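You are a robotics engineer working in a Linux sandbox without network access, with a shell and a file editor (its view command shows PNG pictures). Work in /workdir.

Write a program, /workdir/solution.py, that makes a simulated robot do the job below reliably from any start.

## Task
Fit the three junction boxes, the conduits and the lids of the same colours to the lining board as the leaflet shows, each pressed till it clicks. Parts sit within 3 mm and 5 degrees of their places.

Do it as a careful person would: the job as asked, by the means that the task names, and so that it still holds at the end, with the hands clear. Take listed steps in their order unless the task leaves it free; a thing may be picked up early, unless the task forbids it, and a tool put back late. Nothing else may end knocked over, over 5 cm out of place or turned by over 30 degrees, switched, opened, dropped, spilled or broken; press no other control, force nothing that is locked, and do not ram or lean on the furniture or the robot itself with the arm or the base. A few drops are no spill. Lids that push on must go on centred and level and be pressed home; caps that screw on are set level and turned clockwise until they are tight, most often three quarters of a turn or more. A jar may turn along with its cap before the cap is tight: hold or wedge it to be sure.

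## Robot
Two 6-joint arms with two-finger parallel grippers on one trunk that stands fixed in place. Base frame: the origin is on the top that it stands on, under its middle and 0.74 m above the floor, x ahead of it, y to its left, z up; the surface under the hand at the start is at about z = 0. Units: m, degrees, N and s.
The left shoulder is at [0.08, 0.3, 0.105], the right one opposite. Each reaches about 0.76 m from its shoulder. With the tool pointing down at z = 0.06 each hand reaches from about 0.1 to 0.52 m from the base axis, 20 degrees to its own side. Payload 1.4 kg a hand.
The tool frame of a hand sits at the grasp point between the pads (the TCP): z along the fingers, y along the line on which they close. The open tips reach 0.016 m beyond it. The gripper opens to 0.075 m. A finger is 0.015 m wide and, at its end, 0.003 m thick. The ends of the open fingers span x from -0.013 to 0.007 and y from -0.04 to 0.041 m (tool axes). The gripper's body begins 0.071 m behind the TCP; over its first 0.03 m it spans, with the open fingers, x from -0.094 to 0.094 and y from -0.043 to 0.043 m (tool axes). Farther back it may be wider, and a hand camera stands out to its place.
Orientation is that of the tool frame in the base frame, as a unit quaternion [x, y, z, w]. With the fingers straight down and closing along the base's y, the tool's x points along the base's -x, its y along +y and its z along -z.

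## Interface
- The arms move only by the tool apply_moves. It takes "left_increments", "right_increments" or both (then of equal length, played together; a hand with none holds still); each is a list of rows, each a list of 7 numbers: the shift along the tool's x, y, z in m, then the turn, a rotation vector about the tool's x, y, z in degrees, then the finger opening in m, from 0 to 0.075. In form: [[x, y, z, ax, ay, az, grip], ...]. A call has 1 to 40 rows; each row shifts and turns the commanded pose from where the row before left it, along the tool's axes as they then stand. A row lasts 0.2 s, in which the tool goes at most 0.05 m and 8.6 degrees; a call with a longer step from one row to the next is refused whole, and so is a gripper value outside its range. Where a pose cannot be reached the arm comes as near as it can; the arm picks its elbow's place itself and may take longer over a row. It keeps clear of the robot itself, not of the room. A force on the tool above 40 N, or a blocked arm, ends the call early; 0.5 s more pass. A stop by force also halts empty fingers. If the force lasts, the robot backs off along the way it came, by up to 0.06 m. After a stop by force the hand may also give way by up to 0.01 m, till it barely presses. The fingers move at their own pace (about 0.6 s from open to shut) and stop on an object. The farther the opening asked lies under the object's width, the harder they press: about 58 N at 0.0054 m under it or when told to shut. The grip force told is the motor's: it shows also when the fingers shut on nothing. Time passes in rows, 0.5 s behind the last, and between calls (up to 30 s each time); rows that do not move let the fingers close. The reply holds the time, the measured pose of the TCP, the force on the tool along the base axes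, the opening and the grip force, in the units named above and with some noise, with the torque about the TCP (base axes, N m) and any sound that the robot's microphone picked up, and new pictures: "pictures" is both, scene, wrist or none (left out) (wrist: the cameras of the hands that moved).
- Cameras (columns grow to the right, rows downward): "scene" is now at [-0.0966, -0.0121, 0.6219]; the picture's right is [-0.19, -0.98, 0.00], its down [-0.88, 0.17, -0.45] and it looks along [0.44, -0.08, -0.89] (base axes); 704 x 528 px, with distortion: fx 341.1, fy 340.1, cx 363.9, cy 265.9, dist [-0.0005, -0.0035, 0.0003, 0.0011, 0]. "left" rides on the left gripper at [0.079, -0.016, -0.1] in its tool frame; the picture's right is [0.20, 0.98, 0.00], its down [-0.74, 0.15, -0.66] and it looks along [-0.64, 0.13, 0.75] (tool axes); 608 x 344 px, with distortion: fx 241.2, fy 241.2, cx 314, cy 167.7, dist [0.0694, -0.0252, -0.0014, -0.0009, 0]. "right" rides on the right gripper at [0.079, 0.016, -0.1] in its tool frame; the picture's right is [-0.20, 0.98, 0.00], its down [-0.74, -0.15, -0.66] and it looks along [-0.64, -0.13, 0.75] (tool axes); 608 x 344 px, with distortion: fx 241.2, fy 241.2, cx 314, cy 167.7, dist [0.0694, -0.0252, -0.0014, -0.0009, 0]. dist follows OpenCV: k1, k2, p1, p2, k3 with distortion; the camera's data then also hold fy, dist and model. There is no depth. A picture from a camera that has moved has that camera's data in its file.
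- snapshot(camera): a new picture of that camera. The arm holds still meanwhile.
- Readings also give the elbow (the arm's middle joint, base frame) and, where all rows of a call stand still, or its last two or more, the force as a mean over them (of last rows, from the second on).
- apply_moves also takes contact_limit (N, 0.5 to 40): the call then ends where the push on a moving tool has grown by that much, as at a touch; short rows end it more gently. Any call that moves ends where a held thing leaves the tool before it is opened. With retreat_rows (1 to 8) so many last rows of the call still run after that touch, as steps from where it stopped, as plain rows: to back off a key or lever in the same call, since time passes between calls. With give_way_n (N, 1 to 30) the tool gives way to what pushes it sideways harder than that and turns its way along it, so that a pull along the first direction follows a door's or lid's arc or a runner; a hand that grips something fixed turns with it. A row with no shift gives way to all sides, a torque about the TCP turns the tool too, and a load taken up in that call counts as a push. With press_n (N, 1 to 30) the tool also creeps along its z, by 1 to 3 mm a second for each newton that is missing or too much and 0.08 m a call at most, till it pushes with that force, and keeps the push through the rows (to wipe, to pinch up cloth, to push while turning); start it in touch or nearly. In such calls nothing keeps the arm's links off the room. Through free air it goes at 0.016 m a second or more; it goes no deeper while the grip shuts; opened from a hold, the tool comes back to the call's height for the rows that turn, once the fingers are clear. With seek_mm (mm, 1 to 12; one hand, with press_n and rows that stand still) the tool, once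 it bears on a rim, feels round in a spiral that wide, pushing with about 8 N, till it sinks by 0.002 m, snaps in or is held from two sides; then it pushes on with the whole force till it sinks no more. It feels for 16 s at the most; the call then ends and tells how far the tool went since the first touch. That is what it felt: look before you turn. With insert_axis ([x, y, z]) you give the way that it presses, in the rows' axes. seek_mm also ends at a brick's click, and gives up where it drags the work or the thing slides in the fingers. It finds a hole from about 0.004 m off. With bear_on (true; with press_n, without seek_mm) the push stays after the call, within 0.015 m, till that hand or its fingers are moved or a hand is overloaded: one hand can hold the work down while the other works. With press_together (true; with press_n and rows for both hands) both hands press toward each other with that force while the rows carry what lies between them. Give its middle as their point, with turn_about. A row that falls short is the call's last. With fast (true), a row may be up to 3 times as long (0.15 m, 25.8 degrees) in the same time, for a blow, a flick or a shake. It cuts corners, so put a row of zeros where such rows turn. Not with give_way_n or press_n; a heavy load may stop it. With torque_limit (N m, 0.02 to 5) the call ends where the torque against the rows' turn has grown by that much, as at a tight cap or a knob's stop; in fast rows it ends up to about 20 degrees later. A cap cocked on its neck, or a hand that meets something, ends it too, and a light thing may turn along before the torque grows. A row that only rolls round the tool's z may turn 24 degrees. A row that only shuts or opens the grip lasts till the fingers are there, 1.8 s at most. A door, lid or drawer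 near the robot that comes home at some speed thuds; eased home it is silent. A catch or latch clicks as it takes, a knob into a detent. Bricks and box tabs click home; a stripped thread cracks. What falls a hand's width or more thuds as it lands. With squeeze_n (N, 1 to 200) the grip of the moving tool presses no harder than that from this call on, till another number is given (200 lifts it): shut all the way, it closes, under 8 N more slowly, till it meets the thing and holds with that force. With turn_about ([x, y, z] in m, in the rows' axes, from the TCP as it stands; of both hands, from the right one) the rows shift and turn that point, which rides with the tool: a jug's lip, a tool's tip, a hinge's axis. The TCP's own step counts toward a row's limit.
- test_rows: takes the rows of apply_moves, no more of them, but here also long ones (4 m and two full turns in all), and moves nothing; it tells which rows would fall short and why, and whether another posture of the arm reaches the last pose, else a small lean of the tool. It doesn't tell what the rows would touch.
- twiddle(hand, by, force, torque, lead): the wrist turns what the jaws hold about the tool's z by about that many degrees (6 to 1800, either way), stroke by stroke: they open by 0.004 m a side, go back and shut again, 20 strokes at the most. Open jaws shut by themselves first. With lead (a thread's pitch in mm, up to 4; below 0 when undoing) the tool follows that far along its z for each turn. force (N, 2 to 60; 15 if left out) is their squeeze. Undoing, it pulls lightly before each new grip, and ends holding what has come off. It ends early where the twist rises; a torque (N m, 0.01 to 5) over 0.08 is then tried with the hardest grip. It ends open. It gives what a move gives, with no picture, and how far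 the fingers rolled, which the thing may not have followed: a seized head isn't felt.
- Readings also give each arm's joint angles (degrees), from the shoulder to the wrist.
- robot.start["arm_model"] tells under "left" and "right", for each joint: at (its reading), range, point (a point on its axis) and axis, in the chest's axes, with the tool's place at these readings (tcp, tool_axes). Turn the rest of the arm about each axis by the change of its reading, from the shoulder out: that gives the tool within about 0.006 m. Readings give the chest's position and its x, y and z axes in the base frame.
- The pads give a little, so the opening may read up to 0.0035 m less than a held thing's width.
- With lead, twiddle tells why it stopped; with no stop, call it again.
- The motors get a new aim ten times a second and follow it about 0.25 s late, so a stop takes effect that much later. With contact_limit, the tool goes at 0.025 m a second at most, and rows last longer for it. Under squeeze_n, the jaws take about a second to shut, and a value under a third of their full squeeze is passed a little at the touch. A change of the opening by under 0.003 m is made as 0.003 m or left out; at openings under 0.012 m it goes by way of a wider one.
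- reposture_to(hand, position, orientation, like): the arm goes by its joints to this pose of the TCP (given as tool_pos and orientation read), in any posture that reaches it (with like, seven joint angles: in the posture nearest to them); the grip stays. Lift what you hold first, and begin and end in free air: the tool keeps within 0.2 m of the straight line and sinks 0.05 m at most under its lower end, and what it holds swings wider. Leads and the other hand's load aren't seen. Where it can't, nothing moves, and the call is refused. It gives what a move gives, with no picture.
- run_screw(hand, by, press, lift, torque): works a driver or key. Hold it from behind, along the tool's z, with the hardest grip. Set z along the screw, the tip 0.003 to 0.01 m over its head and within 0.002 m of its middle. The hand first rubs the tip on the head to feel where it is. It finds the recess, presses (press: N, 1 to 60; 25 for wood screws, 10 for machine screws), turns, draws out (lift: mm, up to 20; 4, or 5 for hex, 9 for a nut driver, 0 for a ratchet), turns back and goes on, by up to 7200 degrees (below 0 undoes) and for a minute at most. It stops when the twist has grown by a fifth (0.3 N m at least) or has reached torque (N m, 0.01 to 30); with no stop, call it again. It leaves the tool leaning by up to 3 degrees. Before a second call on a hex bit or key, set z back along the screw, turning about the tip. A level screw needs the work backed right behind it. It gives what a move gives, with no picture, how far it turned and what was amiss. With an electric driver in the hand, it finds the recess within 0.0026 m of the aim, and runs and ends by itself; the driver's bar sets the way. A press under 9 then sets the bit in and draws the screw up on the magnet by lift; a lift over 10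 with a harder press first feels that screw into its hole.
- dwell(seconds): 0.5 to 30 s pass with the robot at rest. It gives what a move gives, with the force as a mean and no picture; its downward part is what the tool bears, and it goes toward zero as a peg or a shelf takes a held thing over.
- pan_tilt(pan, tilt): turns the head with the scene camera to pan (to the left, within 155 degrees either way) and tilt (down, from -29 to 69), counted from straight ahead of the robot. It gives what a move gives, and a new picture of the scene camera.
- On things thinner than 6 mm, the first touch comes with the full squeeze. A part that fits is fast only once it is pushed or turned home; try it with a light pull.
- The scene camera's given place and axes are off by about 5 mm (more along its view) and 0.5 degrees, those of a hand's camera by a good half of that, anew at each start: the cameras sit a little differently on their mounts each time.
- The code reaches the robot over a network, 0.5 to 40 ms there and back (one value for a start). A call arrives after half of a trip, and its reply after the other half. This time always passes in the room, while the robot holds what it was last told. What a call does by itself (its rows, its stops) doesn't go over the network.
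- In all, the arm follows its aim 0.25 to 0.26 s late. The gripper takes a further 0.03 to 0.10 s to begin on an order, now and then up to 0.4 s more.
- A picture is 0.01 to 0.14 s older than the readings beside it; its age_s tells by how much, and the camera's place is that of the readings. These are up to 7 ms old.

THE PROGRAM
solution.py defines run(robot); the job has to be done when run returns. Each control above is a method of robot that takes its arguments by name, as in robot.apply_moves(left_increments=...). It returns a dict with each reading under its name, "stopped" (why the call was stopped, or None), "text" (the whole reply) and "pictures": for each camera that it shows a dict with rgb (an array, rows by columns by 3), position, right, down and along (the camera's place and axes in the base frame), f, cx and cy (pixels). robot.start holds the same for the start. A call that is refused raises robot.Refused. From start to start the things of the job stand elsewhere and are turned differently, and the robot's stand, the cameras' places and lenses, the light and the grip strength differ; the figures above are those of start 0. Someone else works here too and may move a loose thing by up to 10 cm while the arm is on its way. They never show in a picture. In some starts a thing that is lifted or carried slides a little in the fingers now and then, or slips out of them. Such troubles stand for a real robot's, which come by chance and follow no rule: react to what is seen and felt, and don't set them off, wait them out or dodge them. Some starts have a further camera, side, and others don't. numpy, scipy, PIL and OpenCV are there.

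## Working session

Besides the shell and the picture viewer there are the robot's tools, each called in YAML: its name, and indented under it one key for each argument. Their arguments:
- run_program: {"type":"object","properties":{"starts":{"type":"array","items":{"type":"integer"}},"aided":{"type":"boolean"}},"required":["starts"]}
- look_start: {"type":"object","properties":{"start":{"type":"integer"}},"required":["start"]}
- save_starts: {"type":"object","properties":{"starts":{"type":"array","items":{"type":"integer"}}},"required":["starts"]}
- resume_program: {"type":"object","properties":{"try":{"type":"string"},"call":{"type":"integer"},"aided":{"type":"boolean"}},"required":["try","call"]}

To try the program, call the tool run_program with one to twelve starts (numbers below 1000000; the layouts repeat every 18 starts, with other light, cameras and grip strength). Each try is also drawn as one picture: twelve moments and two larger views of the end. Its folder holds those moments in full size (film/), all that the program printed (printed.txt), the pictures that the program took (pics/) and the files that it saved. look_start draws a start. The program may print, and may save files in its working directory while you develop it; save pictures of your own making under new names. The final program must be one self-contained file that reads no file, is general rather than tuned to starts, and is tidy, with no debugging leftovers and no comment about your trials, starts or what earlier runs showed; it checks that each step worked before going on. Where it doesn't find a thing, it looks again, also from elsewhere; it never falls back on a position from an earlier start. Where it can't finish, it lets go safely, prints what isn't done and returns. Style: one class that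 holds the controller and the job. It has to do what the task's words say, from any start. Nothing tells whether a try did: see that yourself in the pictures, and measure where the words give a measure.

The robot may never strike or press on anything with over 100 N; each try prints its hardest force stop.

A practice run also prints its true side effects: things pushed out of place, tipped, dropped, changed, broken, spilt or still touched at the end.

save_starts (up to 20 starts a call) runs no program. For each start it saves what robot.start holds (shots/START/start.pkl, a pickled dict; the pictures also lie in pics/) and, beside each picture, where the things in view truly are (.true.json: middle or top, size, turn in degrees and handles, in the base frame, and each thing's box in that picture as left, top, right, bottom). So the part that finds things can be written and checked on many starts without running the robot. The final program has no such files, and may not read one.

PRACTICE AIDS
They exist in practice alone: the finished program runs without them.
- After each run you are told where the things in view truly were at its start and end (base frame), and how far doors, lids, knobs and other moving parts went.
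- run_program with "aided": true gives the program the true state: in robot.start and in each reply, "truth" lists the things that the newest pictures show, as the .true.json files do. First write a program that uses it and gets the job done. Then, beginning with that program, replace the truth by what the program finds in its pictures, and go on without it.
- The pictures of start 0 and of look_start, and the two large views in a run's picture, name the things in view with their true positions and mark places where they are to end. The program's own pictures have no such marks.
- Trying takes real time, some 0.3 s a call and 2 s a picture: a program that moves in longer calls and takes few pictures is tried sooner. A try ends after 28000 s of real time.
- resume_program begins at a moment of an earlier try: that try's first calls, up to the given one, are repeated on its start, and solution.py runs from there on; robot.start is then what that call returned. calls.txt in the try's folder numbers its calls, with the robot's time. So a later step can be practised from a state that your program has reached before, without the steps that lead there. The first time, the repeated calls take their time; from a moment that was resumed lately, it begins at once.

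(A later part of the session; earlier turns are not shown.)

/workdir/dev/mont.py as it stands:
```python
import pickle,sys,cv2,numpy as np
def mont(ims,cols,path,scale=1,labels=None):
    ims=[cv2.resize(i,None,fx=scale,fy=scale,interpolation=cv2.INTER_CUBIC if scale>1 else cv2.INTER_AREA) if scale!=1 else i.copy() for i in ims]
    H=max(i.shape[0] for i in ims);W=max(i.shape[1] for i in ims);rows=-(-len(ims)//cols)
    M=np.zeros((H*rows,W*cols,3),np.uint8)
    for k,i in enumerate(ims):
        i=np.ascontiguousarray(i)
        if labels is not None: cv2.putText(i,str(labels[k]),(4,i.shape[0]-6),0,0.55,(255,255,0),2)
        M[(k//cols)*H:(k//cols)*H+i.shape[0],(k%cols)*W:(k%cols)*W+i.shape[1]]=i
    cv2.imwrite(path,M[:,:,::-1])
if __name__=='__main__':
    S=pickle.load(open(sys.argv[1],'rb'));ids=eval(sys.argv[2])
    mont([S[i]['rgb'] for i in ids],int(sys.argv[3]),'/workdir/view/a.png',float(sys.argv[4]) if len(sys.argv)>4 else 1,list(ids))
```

run_program:
  starts: [312,313,314,315,316,317,318,319,320,321,322,323]

```text
start 312: the program ran to its end; ended at 776 s after 355 calls; force stops 0; side effects: none; picture: runs/056_start312/film.png
truly, at the start (base frame, m): junction box middle [0.314, -0.243, 0.027], turned 86.0 degrees; box lid middle [0.35, -0.07, 0.014], turned 44.0 degrees; junction box middle [0.551, -0.225, 0.027], turned -167.0 degrees; box lid middle [0.144, -0.161, 0.014], turned -46.0 degrees; junction box middle [0.16, -0.051, 0.027], turned 176.0 degrees; box lid middle [0.12, 0.104, 0.014], turned 170.0 degrees; long conduit middle [0.357, 0.7, 0.01], turned -6.0 degrees; medium conduit middle [0.36, 0.544, 0.022], turned 0.0 degrees; short conduit middle [0.472, 0.242, 0.01], turned 3.0 degrees; leaflet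 middle [0.639, 0.246, 0.133], turned -90.0 degrees
truly, at the end (base frame, m): junction box middle [0.255, 0.33, 0.056], turned -90.0 degrees; box lid middle [0.255, 0.33, 0.09], turned -180.0 degrees; junction box middle [0.255, 0.07, 0.056], turned -90.0 degrees; box lid middle [0.255, 0.07, 0.09], turned 0.0 degrees; junction box middle [0.395, 0.07, 0.056], turned -90.0 degrees; box lid middle [0.395, 0.07, 0.09], turned 180.0 degrees; long conduit middle [0.395, 0.234, 0.064], turned -90.0 degrees; medium conduit middle [0.255, 0.2, 0.064], turned -90.0 degrees; short conduit middle [0.325, 0.07, 0.064], turned 90.0 degrees
All parts are fitted.

start 313: the program ran to its end; ended at 929 s after 397 calls; force stops 0; side effects: none; picture: runs/056_start313/film.png
truly, at the start (base frame, m): junction box middle [0.116, -0.04, 0.027], turned 66.0 degrees; box lid middle [0.501, -0.182, 0.014], turned -16.0 degrees; junction box middle [0.474, -0.072, 0.027], turned 171.0 degrees; box lid middle [0.3, -0.196, 0.014], turned -107.0 degrees; junction box middle [0.339, -0.106, 0.027], turned -17.0 degrees; box lid middle [0.399, -0.226, 0.014], turned 75.0 degrees; long conduit middle [0.36, 0.606, 0.022], turned 0.0 degrees; medium conduit middle [0.445, 0.444, 0.01], turned 8.0 degrees; short conduit middle [0.433, 0.666, 0.01], turned 94.0 degrees; leaflet middle [0.611, 0.188, 0.133], turned -89.0 degrees
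truly, at the end (base frame, m): junction box middle [0.255, 0.33, 0.056], turned -90.0 degrees; box lid middle [0.255, 0.33, 0.09], turned 90.0 degrees; junction box middle [0.255, 0.07, 0.056], turned -90.0 degrees; box lid middle [0.255, 0.07, 0.09], turned -90.0 degrees; junction box middle [0.395, 0.07, 0.056], turned -90.0 degrees; box lid middle [0.395, 0.07, 0.09], turned 90.0 degrees; long conduit middle [0.395, 0.234, 0.064], turned -90.0 degrees; medium conduit middle [0.255, 0.2, 0.064], turned -90.0 degrees; short conduit middle [0.325, 0.07, 0.064], turned 90.0 degrees
orange lid: it is not where it was seen
All parts are fitted.

start 314: the program ran to its end; ended at 852 s after 384 calls; force stops 0; side effects: none; picture: runs/056_start314/film.png
truly, at the start (base frame, m): junction box middle [0.331, -0.179, 0.027], turned 121.0 degrees; box lid middle [0.526, -0.366, 0.014], turned 19.0 degrees; junction box middle [0.289, -0.35, 0.027], turned -147.0 degrees; box lid middle [0.452, -0.184, 0.014], turned 102.0 degrees; junction box middle [0.118, -0.12, 0.027], turned -140.0 degrees; box lid middle [0.39, -0.329, 0.014], turned -39.0 degrees; long conduit middle [0.36, 0.506, 0.022], turned 0.0 degrees; medium conduit middle [0.36, 0.444, 0.022], turned 0.0 degrees; short conduit middle [0.36, 0.384, 0.022], turned -90.0 degrees; leaflet middle [0.567, 0.132, 0.133], turned -88.0 degrees
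truly, at the end (base frame, m): junction box middle [0.255, 0.23, 0.056], turned -89.0 degrees; box lid middle [0.255, 0.23, 0.09], turned -179.0 degrees; junction box middle [0.255, -0.03, 0.056], turned -90.0 degrees; box lid middle [0.255, -0.03, 0.09], turned -180.0 degrees; junction box middle [0.395, -0.03, 0.056], turned -90.0 degrees; box lid middle [0.395, -0.03, 0.09], turned 0.0 degrees; long conduit middle [0.395, 0.134, 0.064], turned -90.0 degrees; medium conduit middle [0.255, 0.1, 0.064], turned -90.0 degrees; short conduit middle [0.325, -0.03, 0.064], turned -90.0 degrees
All parts are fitted.

start 315: the program ran to its end; ended at 916 s after 379 calls; force stops 0; side effects: none; picture: runs/056_start315/film.png
truly, at the start (base frame, m): junction box middle [0.325, -0.225, 0.027], turned 159.0 degrees; box lid middle [0.426, -0.39, 0.014], turned -41.0 degrees; junction box middle [0.531, -0.231, 0.027], turned -9.0 degrees; box lid middle [0.268, -0.33, 0.014], turned 59.0 degrees; junction box middle [0.175, -0.241, 0.027], turned -172.0 degrees; long conduit middle [0.301, 0.535, 0.01], turned -175.0 degrees; medium conduit middle [0.479, 0.289, 0.01], turned 178.0 degrees; short conduit middle [0.239, 0.331, 0.01], turned -104.0 degrees; leaflet middle [0.559, 0.047, 0.133], turned -91.0 degrees; insulating tape middle [0.71, 0.55, 0.01], turned -90.0 degrees
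truly, at the end (base frame, m): junction box middle [0.255, 0.18, 0.056], turned -90.0 degrees; box lid middle [0.255, 0.18, 0.09], turned -1.0 degrees; junction box middle [0.255, -0.08, 0.056], turned -90.0 degrees; box lid middle [0.255, -0.08, 0.09], turned 91.0 degrees; junction box middle [0.395, -0.08, 0.056], turned -90.0 degrees; box lid middle [0.395, -0.08, 0.09], turned 89.0 degrees; long conduit middle [0.395, 0.084, 0.064], turned 90.0 degrees; medium conduit middle [0.255, 0.05, 0.064], turned 90.0 degrees; short conduit middle [0.325, -0.08, 0.064], turned 90.0 degrees
medium conduit: it is not where it was seen
All parts are fitted.

start 316: the program ran to its end; ended at 926 s after 387 calls; force stops 0; side effects: none; picture: runs/056_start316/film.png
truly, at the start (base frame, m): junction box middle [0.304, -0.144, 0.027], turned 35.0 degrees; box lid middle [0.301, -0.384, 0.014], turned 32.0 degrees; junction box middle [0.449, -0.364, 0.027], turned -102.0 degrees; box lid middle [0.181, -0.258, 0.014], turned -33.0 degrees; junction box middle [0.125, -0.094, 0.027], turned -7.0 degrees; box lid middle [0.451, -0.252, 0.014], turned 4.0 degrees; long conduit middle [0.367, 0.55, 0.01], turned 154.0 degrees; medium conduit middle [0.31, 0.444, 0.022], turned 0.0 degrees; short conduit middle [0.222, 0.335, 0.01], turned 62.0 degrees; leaflet middle [0.542, 0.19, 0.133], turned -84.0 degrees; insulating tape middle [0.66, 0.6, 0.01], turned -90.0 degrees
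truly, at the end (base frame, m): junction box middle [0.205, 0.23, 0.056], turned -90.0 degrees; box lid middle [0.205, 0.23, 0.09], turned -89.0 degrees; junction box middle [0.205, -0.03, 0.056], turned -90.0 degrees; box lid middle [0.205, -0.03, 0.09], turned 180.0 degrees; junction box middle [0.345, -0.03, 0.056], turned -90.0 degrees; box lid middle [0.345, -0.03, 0.09], turned 0.0 degrees; long conduit middle [0.345, 0.134, 0.064], turned 90.0 degrees; medium conduit middle [0.205, 0.1, 0.064], turned -90.0 degrees; short conduit middle [0.275, -0.03, 0.064], turned 90.0 degrees
orange box: it is not where it was seen
All parts are fitted.

start 317: the program ran to its end; ended at 897 s after 402 calls; force stops 0; side effects: none; picture: runs/056_start317/film.png
truly, at the start (base frame, m): junction box middle [0.321, -0.402, 0.027], turned 31.0 degrees; box lid middle [0.344, -0.593, 0.014], turned -6.0 degrees; junction box middle [0.554, -0.305, 0.027], turned -50.0 degrees; box lid middle [0.233, -0.566, 0.014], turned 120.0 degrees; junction box middle [0.561, -0.407, 0.027], turned -66.0 degrees; box lid middle [0.154, -0.368, 0.014], turned 159.0 degrees; long conduit middle [0.36, 0.306, 0.022], turned 0.0 degrees; medium conduit middle [0.377, 0.393, 0.01], turned 151.0 degrees; short conduit middle [0.258, 0.203, 0.01], turned 104.0 degrees; leaflet middle [0.566, 0.015, 0.133], turned -92.0 degrees; insulating tape middle [0.71, 0.4, 0.01], turned -90.0 degrees
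truly, at the end (base frame, m): junction box middle [0.255, 0.03, 0.056], turned -90.0 degrees; box lid middle [0.255, 0.03, 0.09], turned 91.0 degrees; junction box middle [0.255, -0.23, 0.056], turned -90.0 degrees; box lid middle [0.255, -0.23, 0.09], turned -180.0 degrees; junction box middle [0.395, -0.23, 0.056], turned -90.0 degrees; box lid middle [0.395, -0.23, 0.09], turned 180.0 degrees; long conduit middle [0.395, -0.066, 0.064], turned -90.0 degrees; medium conduit middle [0.255, -0.1, 0.064], turned 90.0 degrees; short conduit middle [0.325, -0.23, 0.064], turned 90.0 degrees
green box: it is not where it was seen
All parts are fitted.

start 318: the program ran to its end; ended at 831 s after 367 calls; force stops 0; side effects: none; picture: runs/056_start318/film.png
truly, at the start (base frame, m): junction box middle [0.065, -0.126, 0.027], turned -156.0 degrees; box lid middle [0.209, -0.259, 0.014], turned -17.0 degrees; junction box middle [0.416, -0.226, 0.027], turned 111.0 degrees; box lid middle [0.446, -0.342, 0.014], turned 1.0 degrees; junction box middle [0.323, -0.194, 0.027], turned 171.0 degrees; box lid middle [0.535, -0.216, 0.014], turned -135.0 degrees; long conduit middle [0.311, 0.58, 0.01], turned 11.0 degrees; medium conduit middle [0.357, 0.341, 0.01], turned 0.0 degrees; short conduit middle [0.36, 0.384, 0.022], turned -90.0 degrees; leaflet middle [0.566, 0.061, 0.133], turned -88.0 degrees
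truly, at the end (base frame, m): junction box middle [0.255, 0.23, 0.056], turned -90.0 degrees; box lid middle [0.255, 0.23, 0.09], turned 90.0 degrees; junction box middle [0.255, -0.03, 0.056], turned -90.0 degrees; box lid middle [0.255, -0.03, 0.09], turned 90.0 degrees; junction box middle [0.395, -0.03, 0.056], turned -90.0 degrees; box lid middle [0.395, -0.03, 0.09], turned -90.0 degrees; long conduit middle [0.395, 0.134, 0.064], turned -90.0 degrees; medium conduit middle [0.255, 0.1, 0.064], turned -90.0 degrees; short conduit middle [0.325, -0.03, 0.064], turned -90.0 degrees
All parts are fitted.

start 319: the program ran to its end; ended at 1012 s after 424 calls; force stops 0; side effects: none; picture: runs/056_start319/film.png
truly, at the start (base frame, m): junction box middle [0.084, -0.105, 0.027], turned -104.0 degrees; box lid middle [0.445, -0.261, 0.014], turned 119.0 degrees; junction box middle [0.526, -0.447, 0.027], turned -168.0 degrees; box lid middle [0.332, -0.317, 0.014], turned 149.0 degrees; junction box middle [0.229, -0.233, 0.027], turned -74.0 degrees; box lid middle [0.204, -0.37, 0.014], turned 36.0 degrees; long conduit middle [0.3, 0.51, 0.01], turned -4.0 degrees; medium conduit middle [0.36, 0.394, 0.022], turned 0.0 degrees; short conduit middle [0.473, 0.349, 0.01], turned -92.0 degrees; leaflet middle [0.603, 0.088, 0.133], turned -90.0 degrees; insulating tape middle [0.71, 0.55, 0.01], turned -90.0 degrees
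truly, at the end (base frame, m): junction box middle [0.255, 0.18, 0.056], turned -90.0 degrees; box lid middle [0.255, 0.18, 0.09], turned 180.0 degrees; junction box middle [0.255, -0.08, 0.056], turned -90.0 degrees; box lid middle [0.255, -0.08, 0.09], turned -180.0 degrees; junction box middle [0.395, -0.08, 0.056], turned -90.0 degrees; box lid middle [0.395, -0.08, 0.09], turned 0.0 degrees; long conduit middle [0.395, 0.084, 0.064], turned -90.0 degrees; medium conduit middle [0.255, 0.05, 0.064], turned -90.0 degrees; short conduit middle [0.325, -0.08, 0.064], turned -90.0 degrees
blue box: it does not go in
All parts are fitted.

start 320: the program ran to its end; ended at 923 s after 401 calls; force stops 0; side effects: none; picture: runs/056_start320/film.png
truly, at the start (base frame, m): junction box middle [0.345, -0.18, 0.027], turned -152.0 degrees; box lid middle [0.566, -0.281, 0.014], turned 176.0 degrees; junction box middle [0.519, -0.186, 0.027], turned 46.0 degrees; box lid middle [0.158, 0.039, 0.014], turned -60.0 degrees; junction box middle [0.386, -0.352, 0.027], turned -152.0 degrees; box lid middle [0.044, -0.138, 0.014], turned 2.0 degrees; long conduit middle [0.346, 0.589, 0.01], turned -140.0 degrees; medium conduit middle [0.36, 0.444, 0.022], turned 0.0 degrees; short conduit middle [0.27, 0.36, 0.016], turned 90.0 degrees; leaflet middle [0.553, 0.148, 0.133], turned -84.0 degrees
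truly, at the end (base frame, m): junction box middle [0.255, 0.23, 0.056], turned -90.0 degrees; box lid middle [0.255, 0.23, 0.09], turned 1.0 degrees; junction box middle [0.255, -0.03, 0.056], turned -91.0 degrees; box lid middle [0.255, -0.03, 0.09], turned -91.0 degrees; junction box middle [0.395, -0.03, 0.056], turned -90.0 degrees; box lid middle [0.395, -0.03, 0.09], turned 90.0 degrees; long conduit middle [0.395, 0.134, 0.064], turned 90.0 degrees; medium conduit middle [0.255, 0.1, 0.064], turned -90.0 degrees; short conduit middle [0.325, -0.03, 0.064], turned 90.0 degrees
green box: it is not where it was seen
All parts are fitted.

start 321: the program ran to its end; ended at 755 s after 331 calls; force stops 0; side effects: none; picture: runs/056_start321/film.png
truly, at the start (base frame, m): junction box middle [0.145, -0.56, 0.027], turned -129.0 degrees; box lid middle [0.468, -0.681, 0.014], turned 160.0 degrees; junction box middle [0.401, -0.592, 0.027], turned 15.0 degrees; box lid middle [0.162, -0.658, 0.014], turned -168.0 degrees; junction box middle [0.372, -0.446, 0.027], turned 134.0 degrees; box lid middle [0.272, -0.54, 0.014], turned 67.0 degrees; long conduit middle [0.431, 0.26, 0.01], turned -30.0 degrees; medium conduit middle [0.36, 0.144, 0.022], turned 0.0 degrees; short conduit middle [0.292, 0.068, 0.01], turned 4.0 degrees; insulating tape middle [0.71, 0.3, 0.01], turned -90.0 degrees
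truly, at the end (base frame, m): junction box middle [0.255, -0.07, 0.056], turned -90.0 degrees; box lid middle [0.255, -0.07, 0.09], turned -179.0 degrees; junction box middle [0.255, -0.33, 0.056], turned -90.0 degrees; box lid middle [0.255, -0.33, 0.09], turned -90.0 degrees; junction box middle [0.395, -0.33, 0.056], turned -90.0 degrees; box lid middle [0.395, -0.33, 0.09], turned 90.0 degrees; long conduit middle [0.395, -0.166, 0.064], turned -90.0 degrees; medium conduit middle [0.255, -0.2, 0.064], turned 90.0 degrees; short conduit middle [0.325, -0.33, 0.064], turned -91.0 degrees
All parts are fitted.

start 322: the program ran to its end; ended at 922 s after 378 calls; force stops 0; side effects: none; picture: runs/056_start322/film.png
truly, at the start (base frame, m): junction box middle [0.478, -0.208, 0.027], turned 27.0 degrees; box lid middle [0.232, -0.336, 0.014], turned 0.0 degrees; junction box middle [0.599, -0.234, 0.027], turned -42.0 degrees; box lid middle [0.289, -0.23, 0.014], turned 150.0 degrees; junction box middle [0.163, -0.093, 0.027], turned -47.0 degrees; box lid middle [0.335, -0.337, 0.014], turned -12.0 degrees; long conduit middle [0.4, 0.542, 0.01], turned -51.0 degrees; medium conduit middle [0.283, 0.271, 0.012], turned -173.0 degrees; short conduit middle [0.46, 0.306, 0.01], turned 21.0 degrees; leaflet middle [0.627, 0.084, 0.133], turned -92.0 degrees; insulating tape middle [0.71, 0.55, 0.01], turned -90.0 degrees
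truly, at the end (base frame, m): junction box middle [0.255, 0.18, 0.056], turned -90.0 degrees; box lid middle [0.255, 0.18, 0.09], turned -180.0 degrees; junction box middle [0.255, -0.08, 0.056], turned -90.0 degrees; box lid middle [0.255, -0.08, 0.09], turned -179.0 degrees; junction box middle [0.395, -0.08, 0.056], turned -90.0 degrees; box lid middle [0.395, -0.08, 0.09], turned 0.0 degrees; long conduit middle [0.395, 0.084, 0.064], turned 90.0 degrees; medium conduit middle [0.255, 0.05, 0.064], turned 90.0 degrees; short conduit middle [0.325, -0.08, 0.064], turned 90.0 degrees
orange box: it is not where it was seen
All parts are fitted.

start 323: the program ran to its end; ended at 1348 s after 552 calls; force stops 0; side effects: none; picture: runs/056_start323/film.png
truly, at the start (base frame, m): junction box middle [0.491, -0.351, 0.027], turned 65.0 degrees; box lid middle [0.641, -0.359, 0.014], turned -42.0 degrees; junction box middle [0.131, -0.463, 0.027], turned -120.0 degrees; junction box middle [0.205, -0.37, 0.027], turned -164.0 degrees; box lid middle [0.276, -0.602, 0.014], turned -70.0 degrees; long conduit middle [0.343, 0.364, 0.01], turned 179.0 degrees; medium conduit middle [0.331, 0.306, 0.022], turned 180.0 degrees; short conduit middle [0.266, 0.129, 0.01], turned -101.0 degrees; insulating tape middle [0.71, 0.4, 0.01], turned -90.0 degrees; leaflet middle [0.63, -0.021, 0.133], turned -84.0 degrees
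truly, at the end (base frame, m): junction box middle [0.255, 0.03, 0.056], turned -90.0 degrees; box lid middle [0.255, 0.03, 0.09], turned 1.0 degrees; junction box middle [0.255, -0.23, 0.056], turned -90.0 degrees; box lid middle [0.255, -0.23, 0.09], turned -90.0 degrees; junction box middle [0.395, -0.23, 0.056], turned -90.0 degrees; box lid middle [0.395, -0.23, 0.09], turned 0.0 degrees; long conduit middle [0.395, -0.066, 0.064], turned 90.0 degrees; medium conduit middle [0.255, -0.1, 0.064], turned 90.0 degrees; short conduit middle [0.325, -0.23, 0.064], turned -89.0 degrees
green box: it does not go in
green box: it does not go in
All parts are fitted.
```

```bash
cd /workdir; cmp solution.py /tmp/solution_056.py && echo final-in-place; ls runs/056_start323 | head; head -5 runs/056_start323/calls.txt | cut -c1-200; for d in runs/056_*; do echo $d $(grep -ci "left the\|leaves\|slip\|thud" $d/calls.txt); done; ls runs/056_start323/pics | grep png | sed 's/.png//' | paste -sd' ' | cut -c1-1500
```

```text
final-in-place
calls.txt
film
film.png
pics
printed.txt
solution.py
1 2.6 s apply_moves
2 7.3 s apply_moves
3 9.7 s apply_moves
4 11.6 s apply_moves
5 16.4 s apply_moves
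runs/056_start312 0
runs/056_start313 0
runs/056_start314 0
runs/056_start315 0
runs/056_start316 0
runs/056_start317 0
runs/056_start318 0
runs/056_start319 0
runs/056_start320 0
runs/056_start321 0
runs/056_start322 0
runs/056_start323 0
000_left 000_right 000_scene 009_scene 011_scene 012_scene 014_scene 015_scene 017_scene 021_right 024_right 026_right 029_right 031_right 034_right 045_right 054_right 062_left 064_left 067_left 069_left 071_left 074_left 081_left 086_left 090_left 105_left 113_right 115_right 119_right 126_right 134_right 136_right 138_right 140_right 147_right 150_right 164_right 167_right 169_right 171_right 178_right 181_right 184_right 198_right 201_right 215_right 220_right 240_right 247_right 251_scene 253_scene 254_scene 256_scene 257_scene 259_scene 262_right 265_right 268_right 274_right 277_right 294_right 297_right 311_right 313_right 333_right 340_right 345_scene 347_scene 348_scene 350_scene 351_scene 353_scene 356_right 359_right 362_right 368_right 371_right 386_right 388_right 390_right 393_right 399_right 404_right 414_right 420_left 422_left 426_left 432_left 435_left 438_left 448_left 451_left 453_left 457_left 463_left 467_left 477_left 484_right 486_right 488_right 495_right 498_right 503_right 514_right 516_right 518_right 522_right 533_right 540_right 542_right 544_right 548_right 554_right 557_right 569_right 571_right 573_right 577_right 583_right 586_right 588_right 599_right
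```

View /workdir/runs/056_start323/film.png

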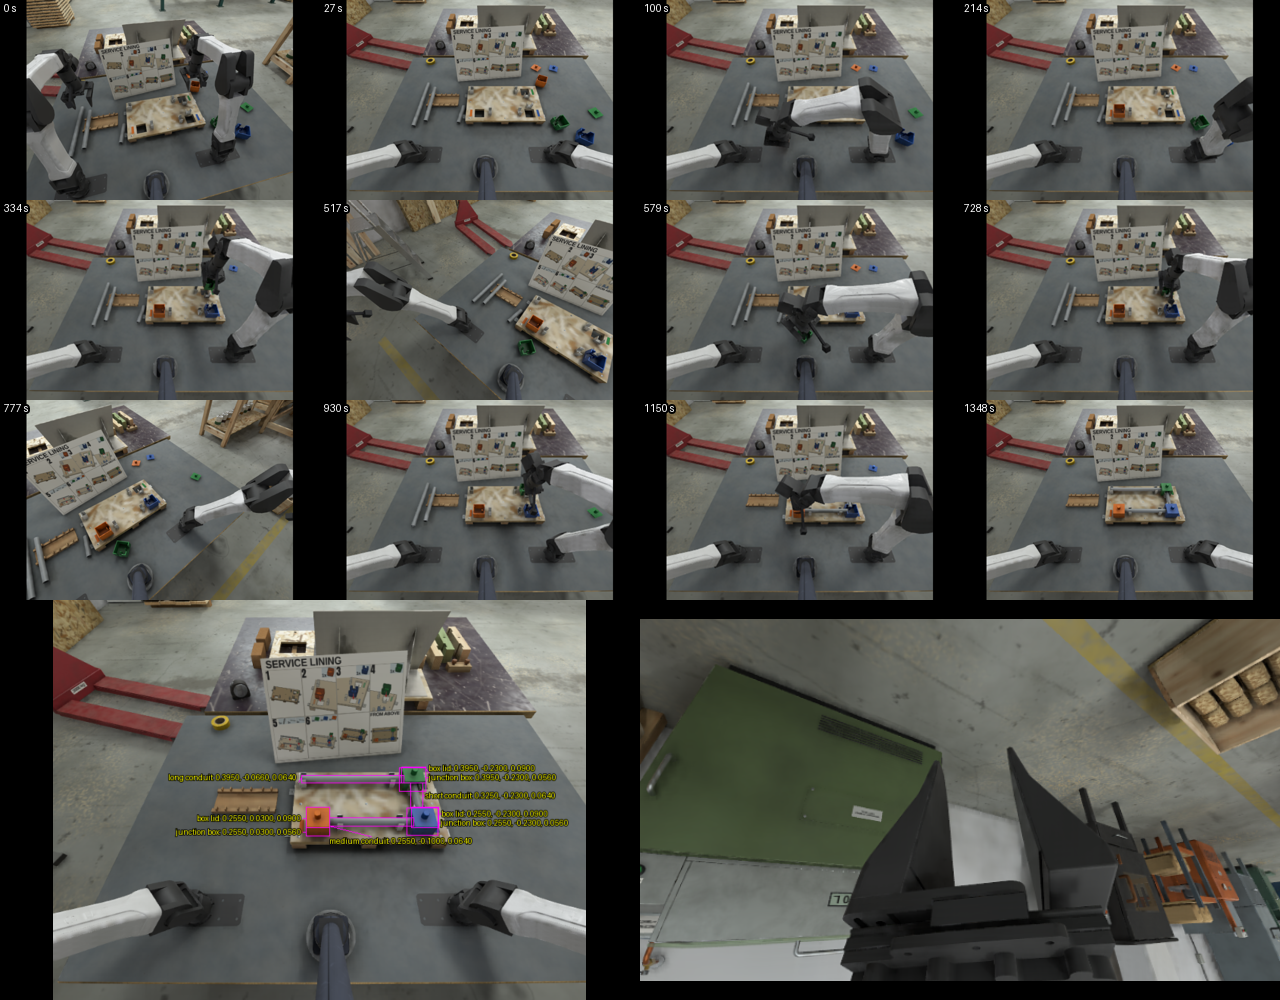

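run_program:
  starts: [324,325,326,327,328,329]

```text
start 324: the program ran to its end; ended at 920 s after 406 calls; force stops 0; side effects: none; picture: runs/057_start324/film.png
truly, at the start (base frame, m): junction box middle [0.555, -0.403, 0.027], turned 74.0 degrees; box lid middle [0.406, -0.584, 0.014], turned 58.0 degrees; junction box middle [0.344, -0.439, 0.027], turned 38.0 degrees; box lid middle [0.203, -0.387, 0.014], turned 101.0 degrees; junction box middle [0.462, -0.375, 0.027], turned 82.0 degrees; box lid middle [0.087, -0.473, 0.014], turned -53.0 degrees; long conduit middle [0.277, 0.281, 0.019], turned 180.0 degrees; medium conduit middle [0.297, 0.361, 0.01], turned 178.0 degrees; short conduit middle [0.418, 0.158, 0.01], turned -179.0 degrees; insulating tape middle [0.71, 0.4, 0.01], turned -90.0 degrees; leaflet middle [0.572, -0.085, 0.133], turned -96.0 degrees
truly, at the end (base frame, m): junction box middle [0.255, 0.03, 0.056], turned -90.0 degrees; box lid middle [0.255, 0.03, 0.09], turned -180.0 degrees; junction box middle [0.255, -0.23, 0.056], turned -90.0 degrees; box lid middle [0.255, -0.23, 0.09], turned -180.0 degrees; junction box middle [0.395, -0.23, 0.056], turned -90.0 degrees; box lid middle [0.395, -0.23, 0.09], turned 90.0 degrees; long conduit middle [0.395, -0.066, 0.064], turned 90.0 degrees; medium conduit middle [0.255, -0.1, 0.064], turned 90.0 degrees; short conduit middle [0.325, -0.23, 0.064], turned 91.0 degrees
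All parts are fitted.

start 325: the program ran to its end; ended at 964 s after 402 calls; force stops 0; side effects: none; picture: runs/057_start325/film.png
truly, at the start (base frame, m): junction box middle [0.284, -0.375, 0.027], turned -162.0 degrees; box lid middle [0.15, -0.426, 0.014], turned -17.0 degrees; junction box middle [0.549, -0.406, 0.027], turned -130.0 degrees; box lid middle [0.198, -0.556, 0.014], turned -36.0 degrees; junction box middle [0.41, -0.445, 0.027], turned 3.0 degrees; box lid middle [0.312, -0.6, 0.014], turned -82.0 degrees; long conduit middle [0.36, 0.306, 0.022], turned 0.0 degrees; medium conduit middle [0.36, 0.244, 0.022], turned 0.0 degrees; short conduit middle [0.433, 0.145, 0.012], turned 144.0 degrees; insulating tape middle [0.71, 0.4, 0.01], turned -90.0 degrees; leaflet middle [0.614, -0.051, 0.133], turned -99.0 degrees
truly, at the end (base frame, m): junction box middle [0.255, 0.03, 0.056], turned -90.0 degrees; box lid middle [0.255, 0.03, 0.09], turned 90.0 degrees; junction box middle [0.255, -0.23, 0.056], turned -90.0 degrees; box lid middle [0.255, -0.23, 0.09], turned 0.0 degrees; junction box middle [0.395, -0.23, 0.056], turned -90.0 degrees; box lid middle [0.395, -0.23, 0.09], turned 0.0 degrees; long conduit middle [0.395, -0.066, 0.064], turned -90.0 degrees; medium conduit middle [0.255, -0.1, 0.064], turned -90.0 degrees; short conduit middle [0.325, -0.23, 0.064], turned -91.0 degrees
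green box: it is not where it was seen
All parts are fitted.

start 326: the program ran to its end; ended at 695 s after 321 calls; force stops 0; side effects: none; picture: runs/057_start326/film.png
truly, at the start (base frame, m): junction box middle [0.245, -0.337, 0.027], turned -177.0 degrees; box lid middle [0.304, -0.449, 0.014], turned -119.0 degrees; junction box middle [0.387, -0.268, 0.027], turned -167.0 degrees; box lid middle [0.146, -0.188, 0.014], turned -180.0 degrees; junction box middle [0.299, -0.256, 0.027], turned -87.0 degrees; box lid middle [0.55, -0.429, 0.014], turned 36.0 degrees; long conduit middle [0.365, 0.466, 0.01], turned -20.0 degrees; medium conduit middle [0.36, 0.344, 0.022], turned 0.0 degrees; short conduit middle [0.461, 0.264, 0.01], turned 168.0 degrees; leaflet middle [0.582, -0.079, 0.133], turned -97.0 degrees; insulating tape middle [0.71, 0.5, 0.01], turned -90.0 degrees
truly, at the end (base frame, m): junction box middle [0.255, 0.13, 0.056], turned -90.0 degrees; box lid middle [0.255, 0.13, 0.09], turned 0.0 degrees; junction box middle [0.255, -0.13, 0.056], turned -90.0 degrees; box lid middle [0.255, -0.13, 0.09], turned -180.0 degrees; junction box middle [0.395, -0.13, 0.056], turned -90.0 degrees; box lid middle [0.395, -0.13, 0.09], turned 90.0 degrees; long conduit middle [0.395, 0.034, 0.064], turned -90.0 degrees; medium conduit middle [0.255, 0.0, 0.064], turned -90.0 degrees; short conduit middle [0.325, -0.13, 0.064], turned 90.0 degrees
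All parts are fitted.

start 327: the program ran to its end; ended at 1016 s after 434 calls; force stops 0; side effects: none; picture: runs/057_start327/film.png
truly, at the start (base frame, m): junction box middle [0.515, -0.262, 0.027], turned -37.0 degrees; box lid middle [0.459, -0.507, 0.014], turned 155.0 degrees; junction box middle [0.362, -0.378, 0.027], turned 21.0 degrees; box lid middle [0.311, -0.495, 0.014], turned -63.0 degrees; junction box middle [0.242, -0.308, 0.027], turned 49.0 degrees; box lid middle [0.193, -0.48, 0.014], turned 73.0 degrees; long conduit middle [0.351, 0.499, 0.01], turned -4.0 degrees; medium conduit middle [0.36, 0.344, 0.022], turned 0.0 degrees; short conduit middle [0.302, 0.218, 0.012], turned -86.0 degrees; leaflet middle [0.569, 0.088, 0.133], turned -75.0 degrees; insulating tape middle [0.71, 0.5, 0.01], turned -90.0 degrees
truly, at the end (base frame, m): junction box middle [0.255, 0.13, 0.056], turned -90.0 degrees; box lid middle [0.255, 0.13, 0.09], turned -90.0 degrees; junction box middle [0.255, -0.13, 0.056], turned -90.0 degrees; box lid middle [0.255, -0.13, 0.09], turned 0.0 degrees; junction box middle [0.395, -0.13, 0.056], turned -89.0 degrees; box lid middle [0.395, -0.13, 0.09], turned 180.0 degrees; long conduit middle [0.395, 0.034, 0.064], turned -90.0 degrees; medium conduit middle [0.255, 0.0, 0.064], turned -90.0 degrees; short conduit middle [0.325, -0.13, 0.064], turned -91.0 degrees
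green box: it sits badly in the hand
All parts are fitted.

start 328: the program ran to its end; ended at 898 s after 405 calls; force stops 0; side effects: none; picture: runs/057_start328/film.png
truly, at the start (base frame, m): junction box middle [0.126, -0.618, 0.027], turned -34.0 degrees; box lid middle [0.274, -0.551, 0.014], turned -173.0 degrees; junction box middle [0.394, -0.513, 0.027], turned 66.0 degrees; box lid middle [0.136, -0.499, 0.014], turned 63.0 degrees; junction box middle [0.514, -0.696, 0.027], turned -65.0 degrees; box lid middle [0.585, -0.59, 0.014], turned -117.0 degrees; long conduit middle [0.288, 0.267, 0.01], turned 22.0 degrees; medium conduit middle [0.237, 0.064, 0.016], turned 31.0 degrees; short conduit middle [0.476, -0.134, 0.01], turned -176.0 degrees; insulating tape middle [0.71, 0.3, 0.01], turned -90.0 degrees
truly, at the end (base frame, m): junction box middle [0.255, -0.07, 0.056], turned -90.0 degrees; box lid middle [0.255, -0.07, 0.09], turned -90.0 degrees; junction box middle [0.255, -0.33, 0.056], turned -90.0 degrees; box lid middle [0.255, -0.33, 0.09], turned 180.0 degrees; junction box middle [0.395, -0.33, 0.056], turned -90.0 degrees; box lid middle [0.395, -0.33, 0.09], turned -90.0 degrees; long conduit middle [0.395, -0.166, 0.064], turned -90.0 degrees; medium conduit middle [0.255, -0.2, 0.064], turned 90.0 degrees; short conduit middle [0.325, -0.33, 0.064], turned 90.0 degrees
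All parts are fitted.

start 329: the program ran to its end; ended at 888 s after 390 calls; force stops 0; side effects: none; picture: runs/057_start329/film.png
truly, at the start (base frame, m): junction box middle [0.182, -0.092, 0.027], turned 83.0 degrees; box lid middle [0.294, -0.302, 0.014], turned -19.0 degrees; junction box middle [0.465, -0.136, 0.027], turned 15.0 degrees; box lid middle [0.181, -0.177, 0.014], turned -118.0 degrees; junction box middle [0.428, -0.259, 0.027], turned 133.0 degrees; box lid middle [0.342, -0.113, 0.014], turned 42.0 degrees; long conduit middle [0.375, 0.717, 0.01], turned 35.0 degrees; medium conduit middle [0.256, 0.506, 0.017], turned -170.0 degrees; short conduit middle [0.325, 0.442, 0.01], turned 80.0 degrees; leaflet middle [0.614, 0.198, 0.133], turned -78.0 degrees
truly, at the end (base frame, m): junction box middle [0.255, 0.33, 0.056], turned -90.0 degrees; box lid middle [0.255, 0.33, 0.09], turned -179.0 degrees; junction box middle [0.255, 0.07, 0.056], turned -90.0 degrees; box lid middle [0.255, 0.07, 0.09], turned -91.0 degrees; junction box middle [0.395, 0.07, 0.056], turned -90.0 degrees; box lid middle [0.395, 0.07, 0.09], turned 90.0 degrees; long conduit middle [0.395, 0.234, 0.064], turned -90.0 degrees; medium conduit middle [0.255, 0.2, 0.064], turned 90.0 degrees; short conduit middle [0.325, 0.07, 0.064], turned 90.0 degrees
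All parts are fitted.
```

```bash
cd /workdir/dev; cat > t106.py <<'E'
import sys,glob,cv2
from mont import mont
ims=[];lab=[]
for r in sys.argv[1:]:
    f=sorted(glob.glob(f'/workdir/runs/{r}/pics/*_scene.png'))
    for x in (f[6],f[-1]):
        ims.append(cv2.imread(x)[170:440,60:700,::-1].copy());lab.append(r[-3:]+' '+x.split('/')[-1][:3])
mont(ims,2,'/workdir/view/a.png',1,lab)
E
python3 t106.py 056_start313 056_start315 056_start316 056_start317 056_start320 056_start322
```

```text
(no output)
```

View /workdir/view/a.png

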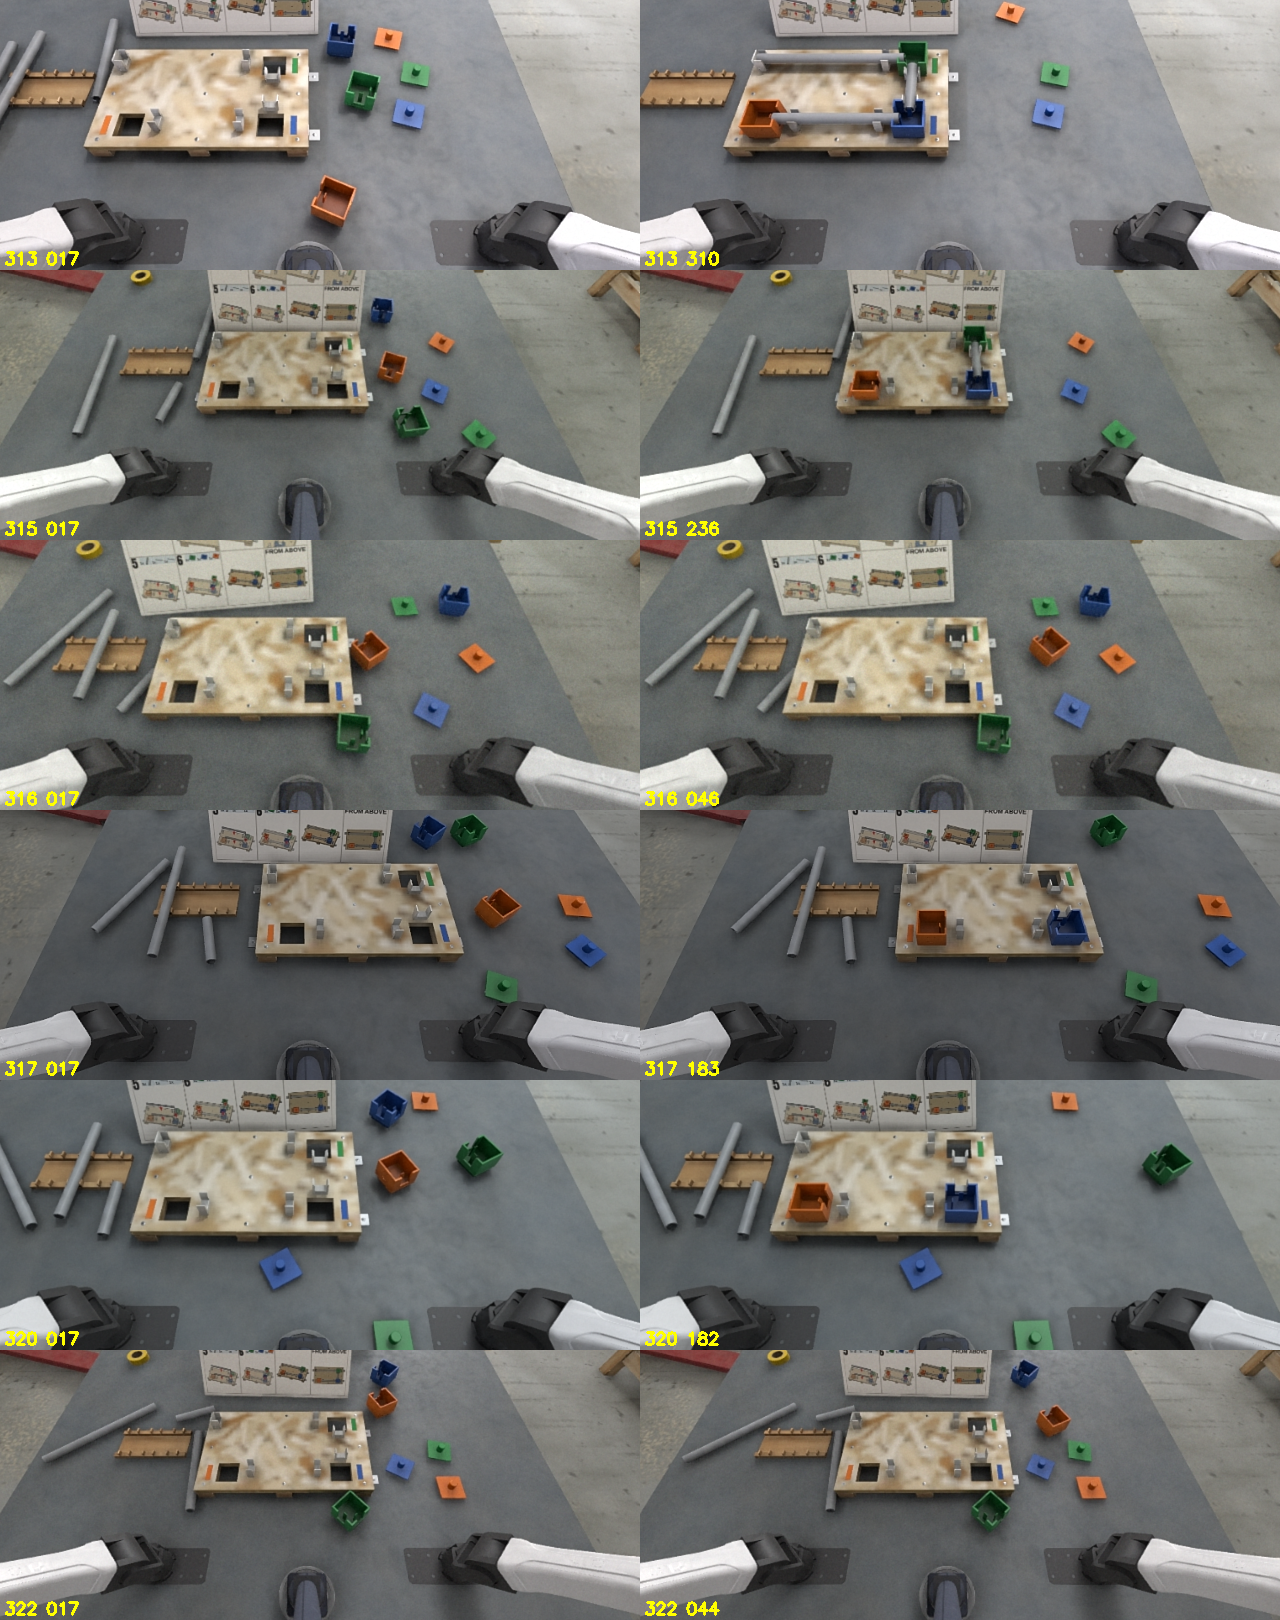

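```bash
cd /workdir/dev; python3 - <<'E'
import glob,cv2
from mont import mont
ims=[];lab=[]
f=sorted(glob.glob('/workdir/runs/057_start325/pics/*_scene.png'))
for x in (f[6],f[-1]): ims.append(cv2.resize(cv2.imread(x)[130:490,60:700,::-1].copy(),(608,344)));lab.append('325 '+x.split('/')[-1][:3])
f=sorted(glob.glob('/workdir/runs/057_start327/pics/*.png'));k=[i for i,x in enumerate(f) if 'scene' in x][7]
for x in f[k-6:k]: ims.append(cv2.imread(x)[:,:,::-1].copy());lab.append('327 '+x.split('/')[-1][:-4])
mont(ims,2,'/workdir/view/a.png',1,lab)
E
cd ..; cmp solution.py runs/057_start329/solution.py && cmp solution.py runs/056_start312/solution.py && echo "same file as tested"; grep -n -i "start [0-9]\|trial\|debug\|TODO\|truth\|pickle\|open(" solution.py; grep -c "^class " solution.py
```

```text
same file as tested
2
```

View /workdir/view/a.png

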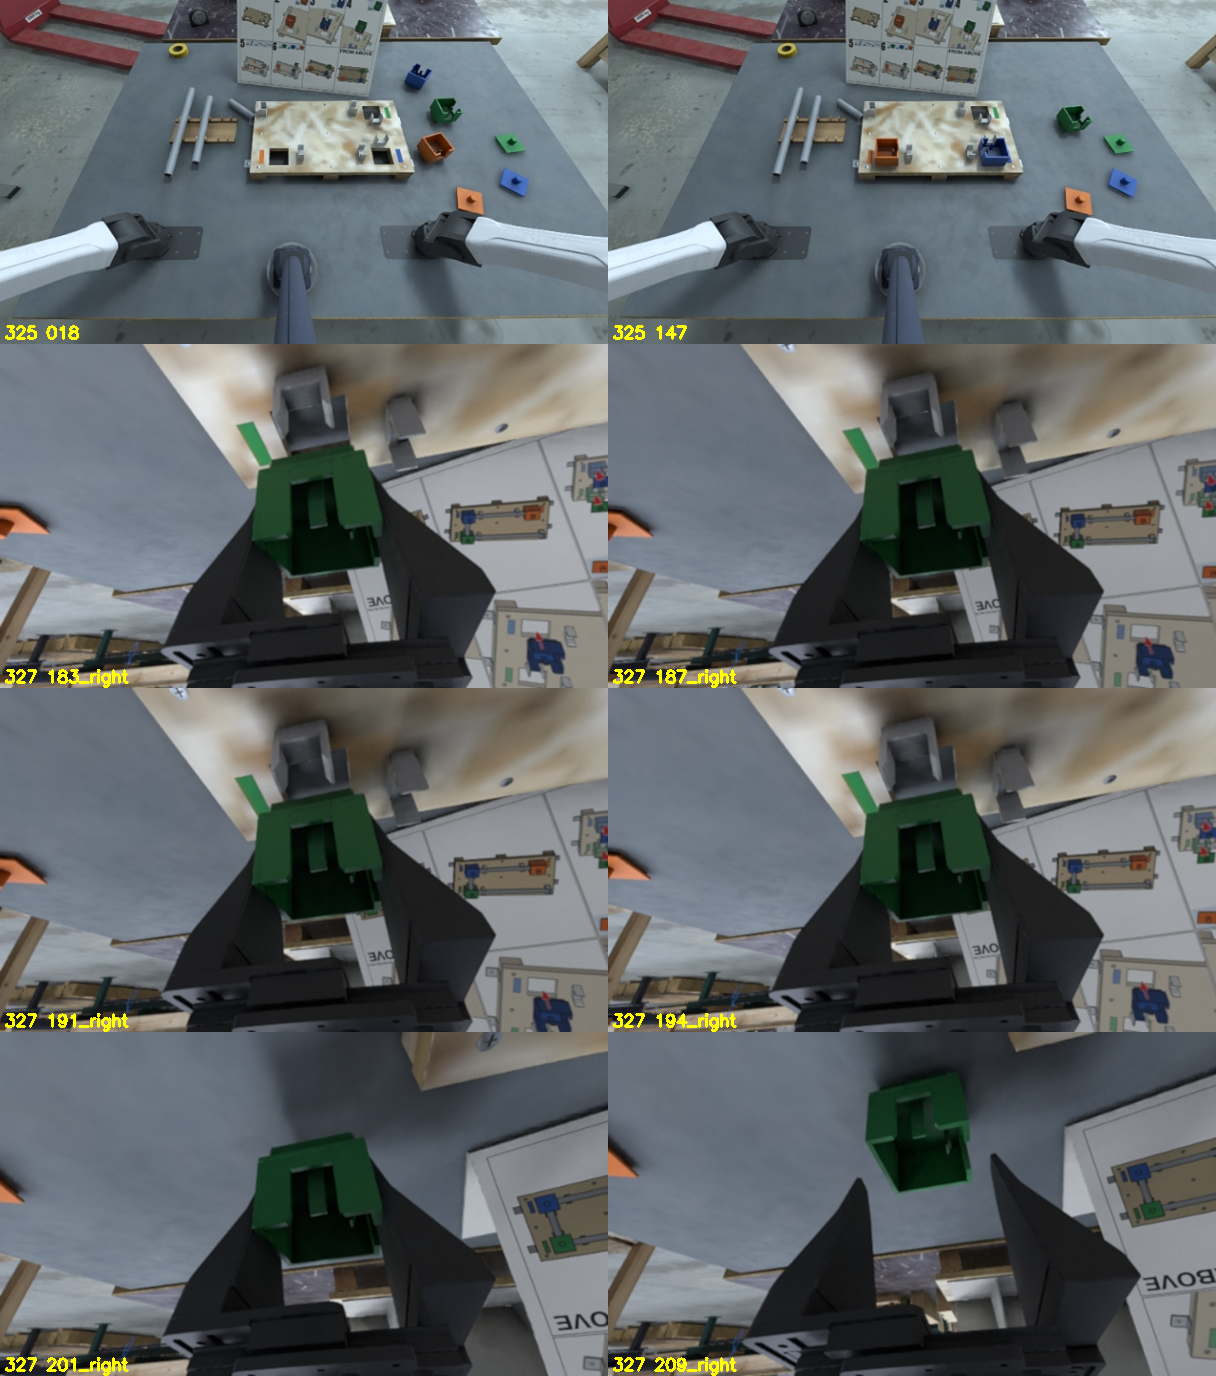

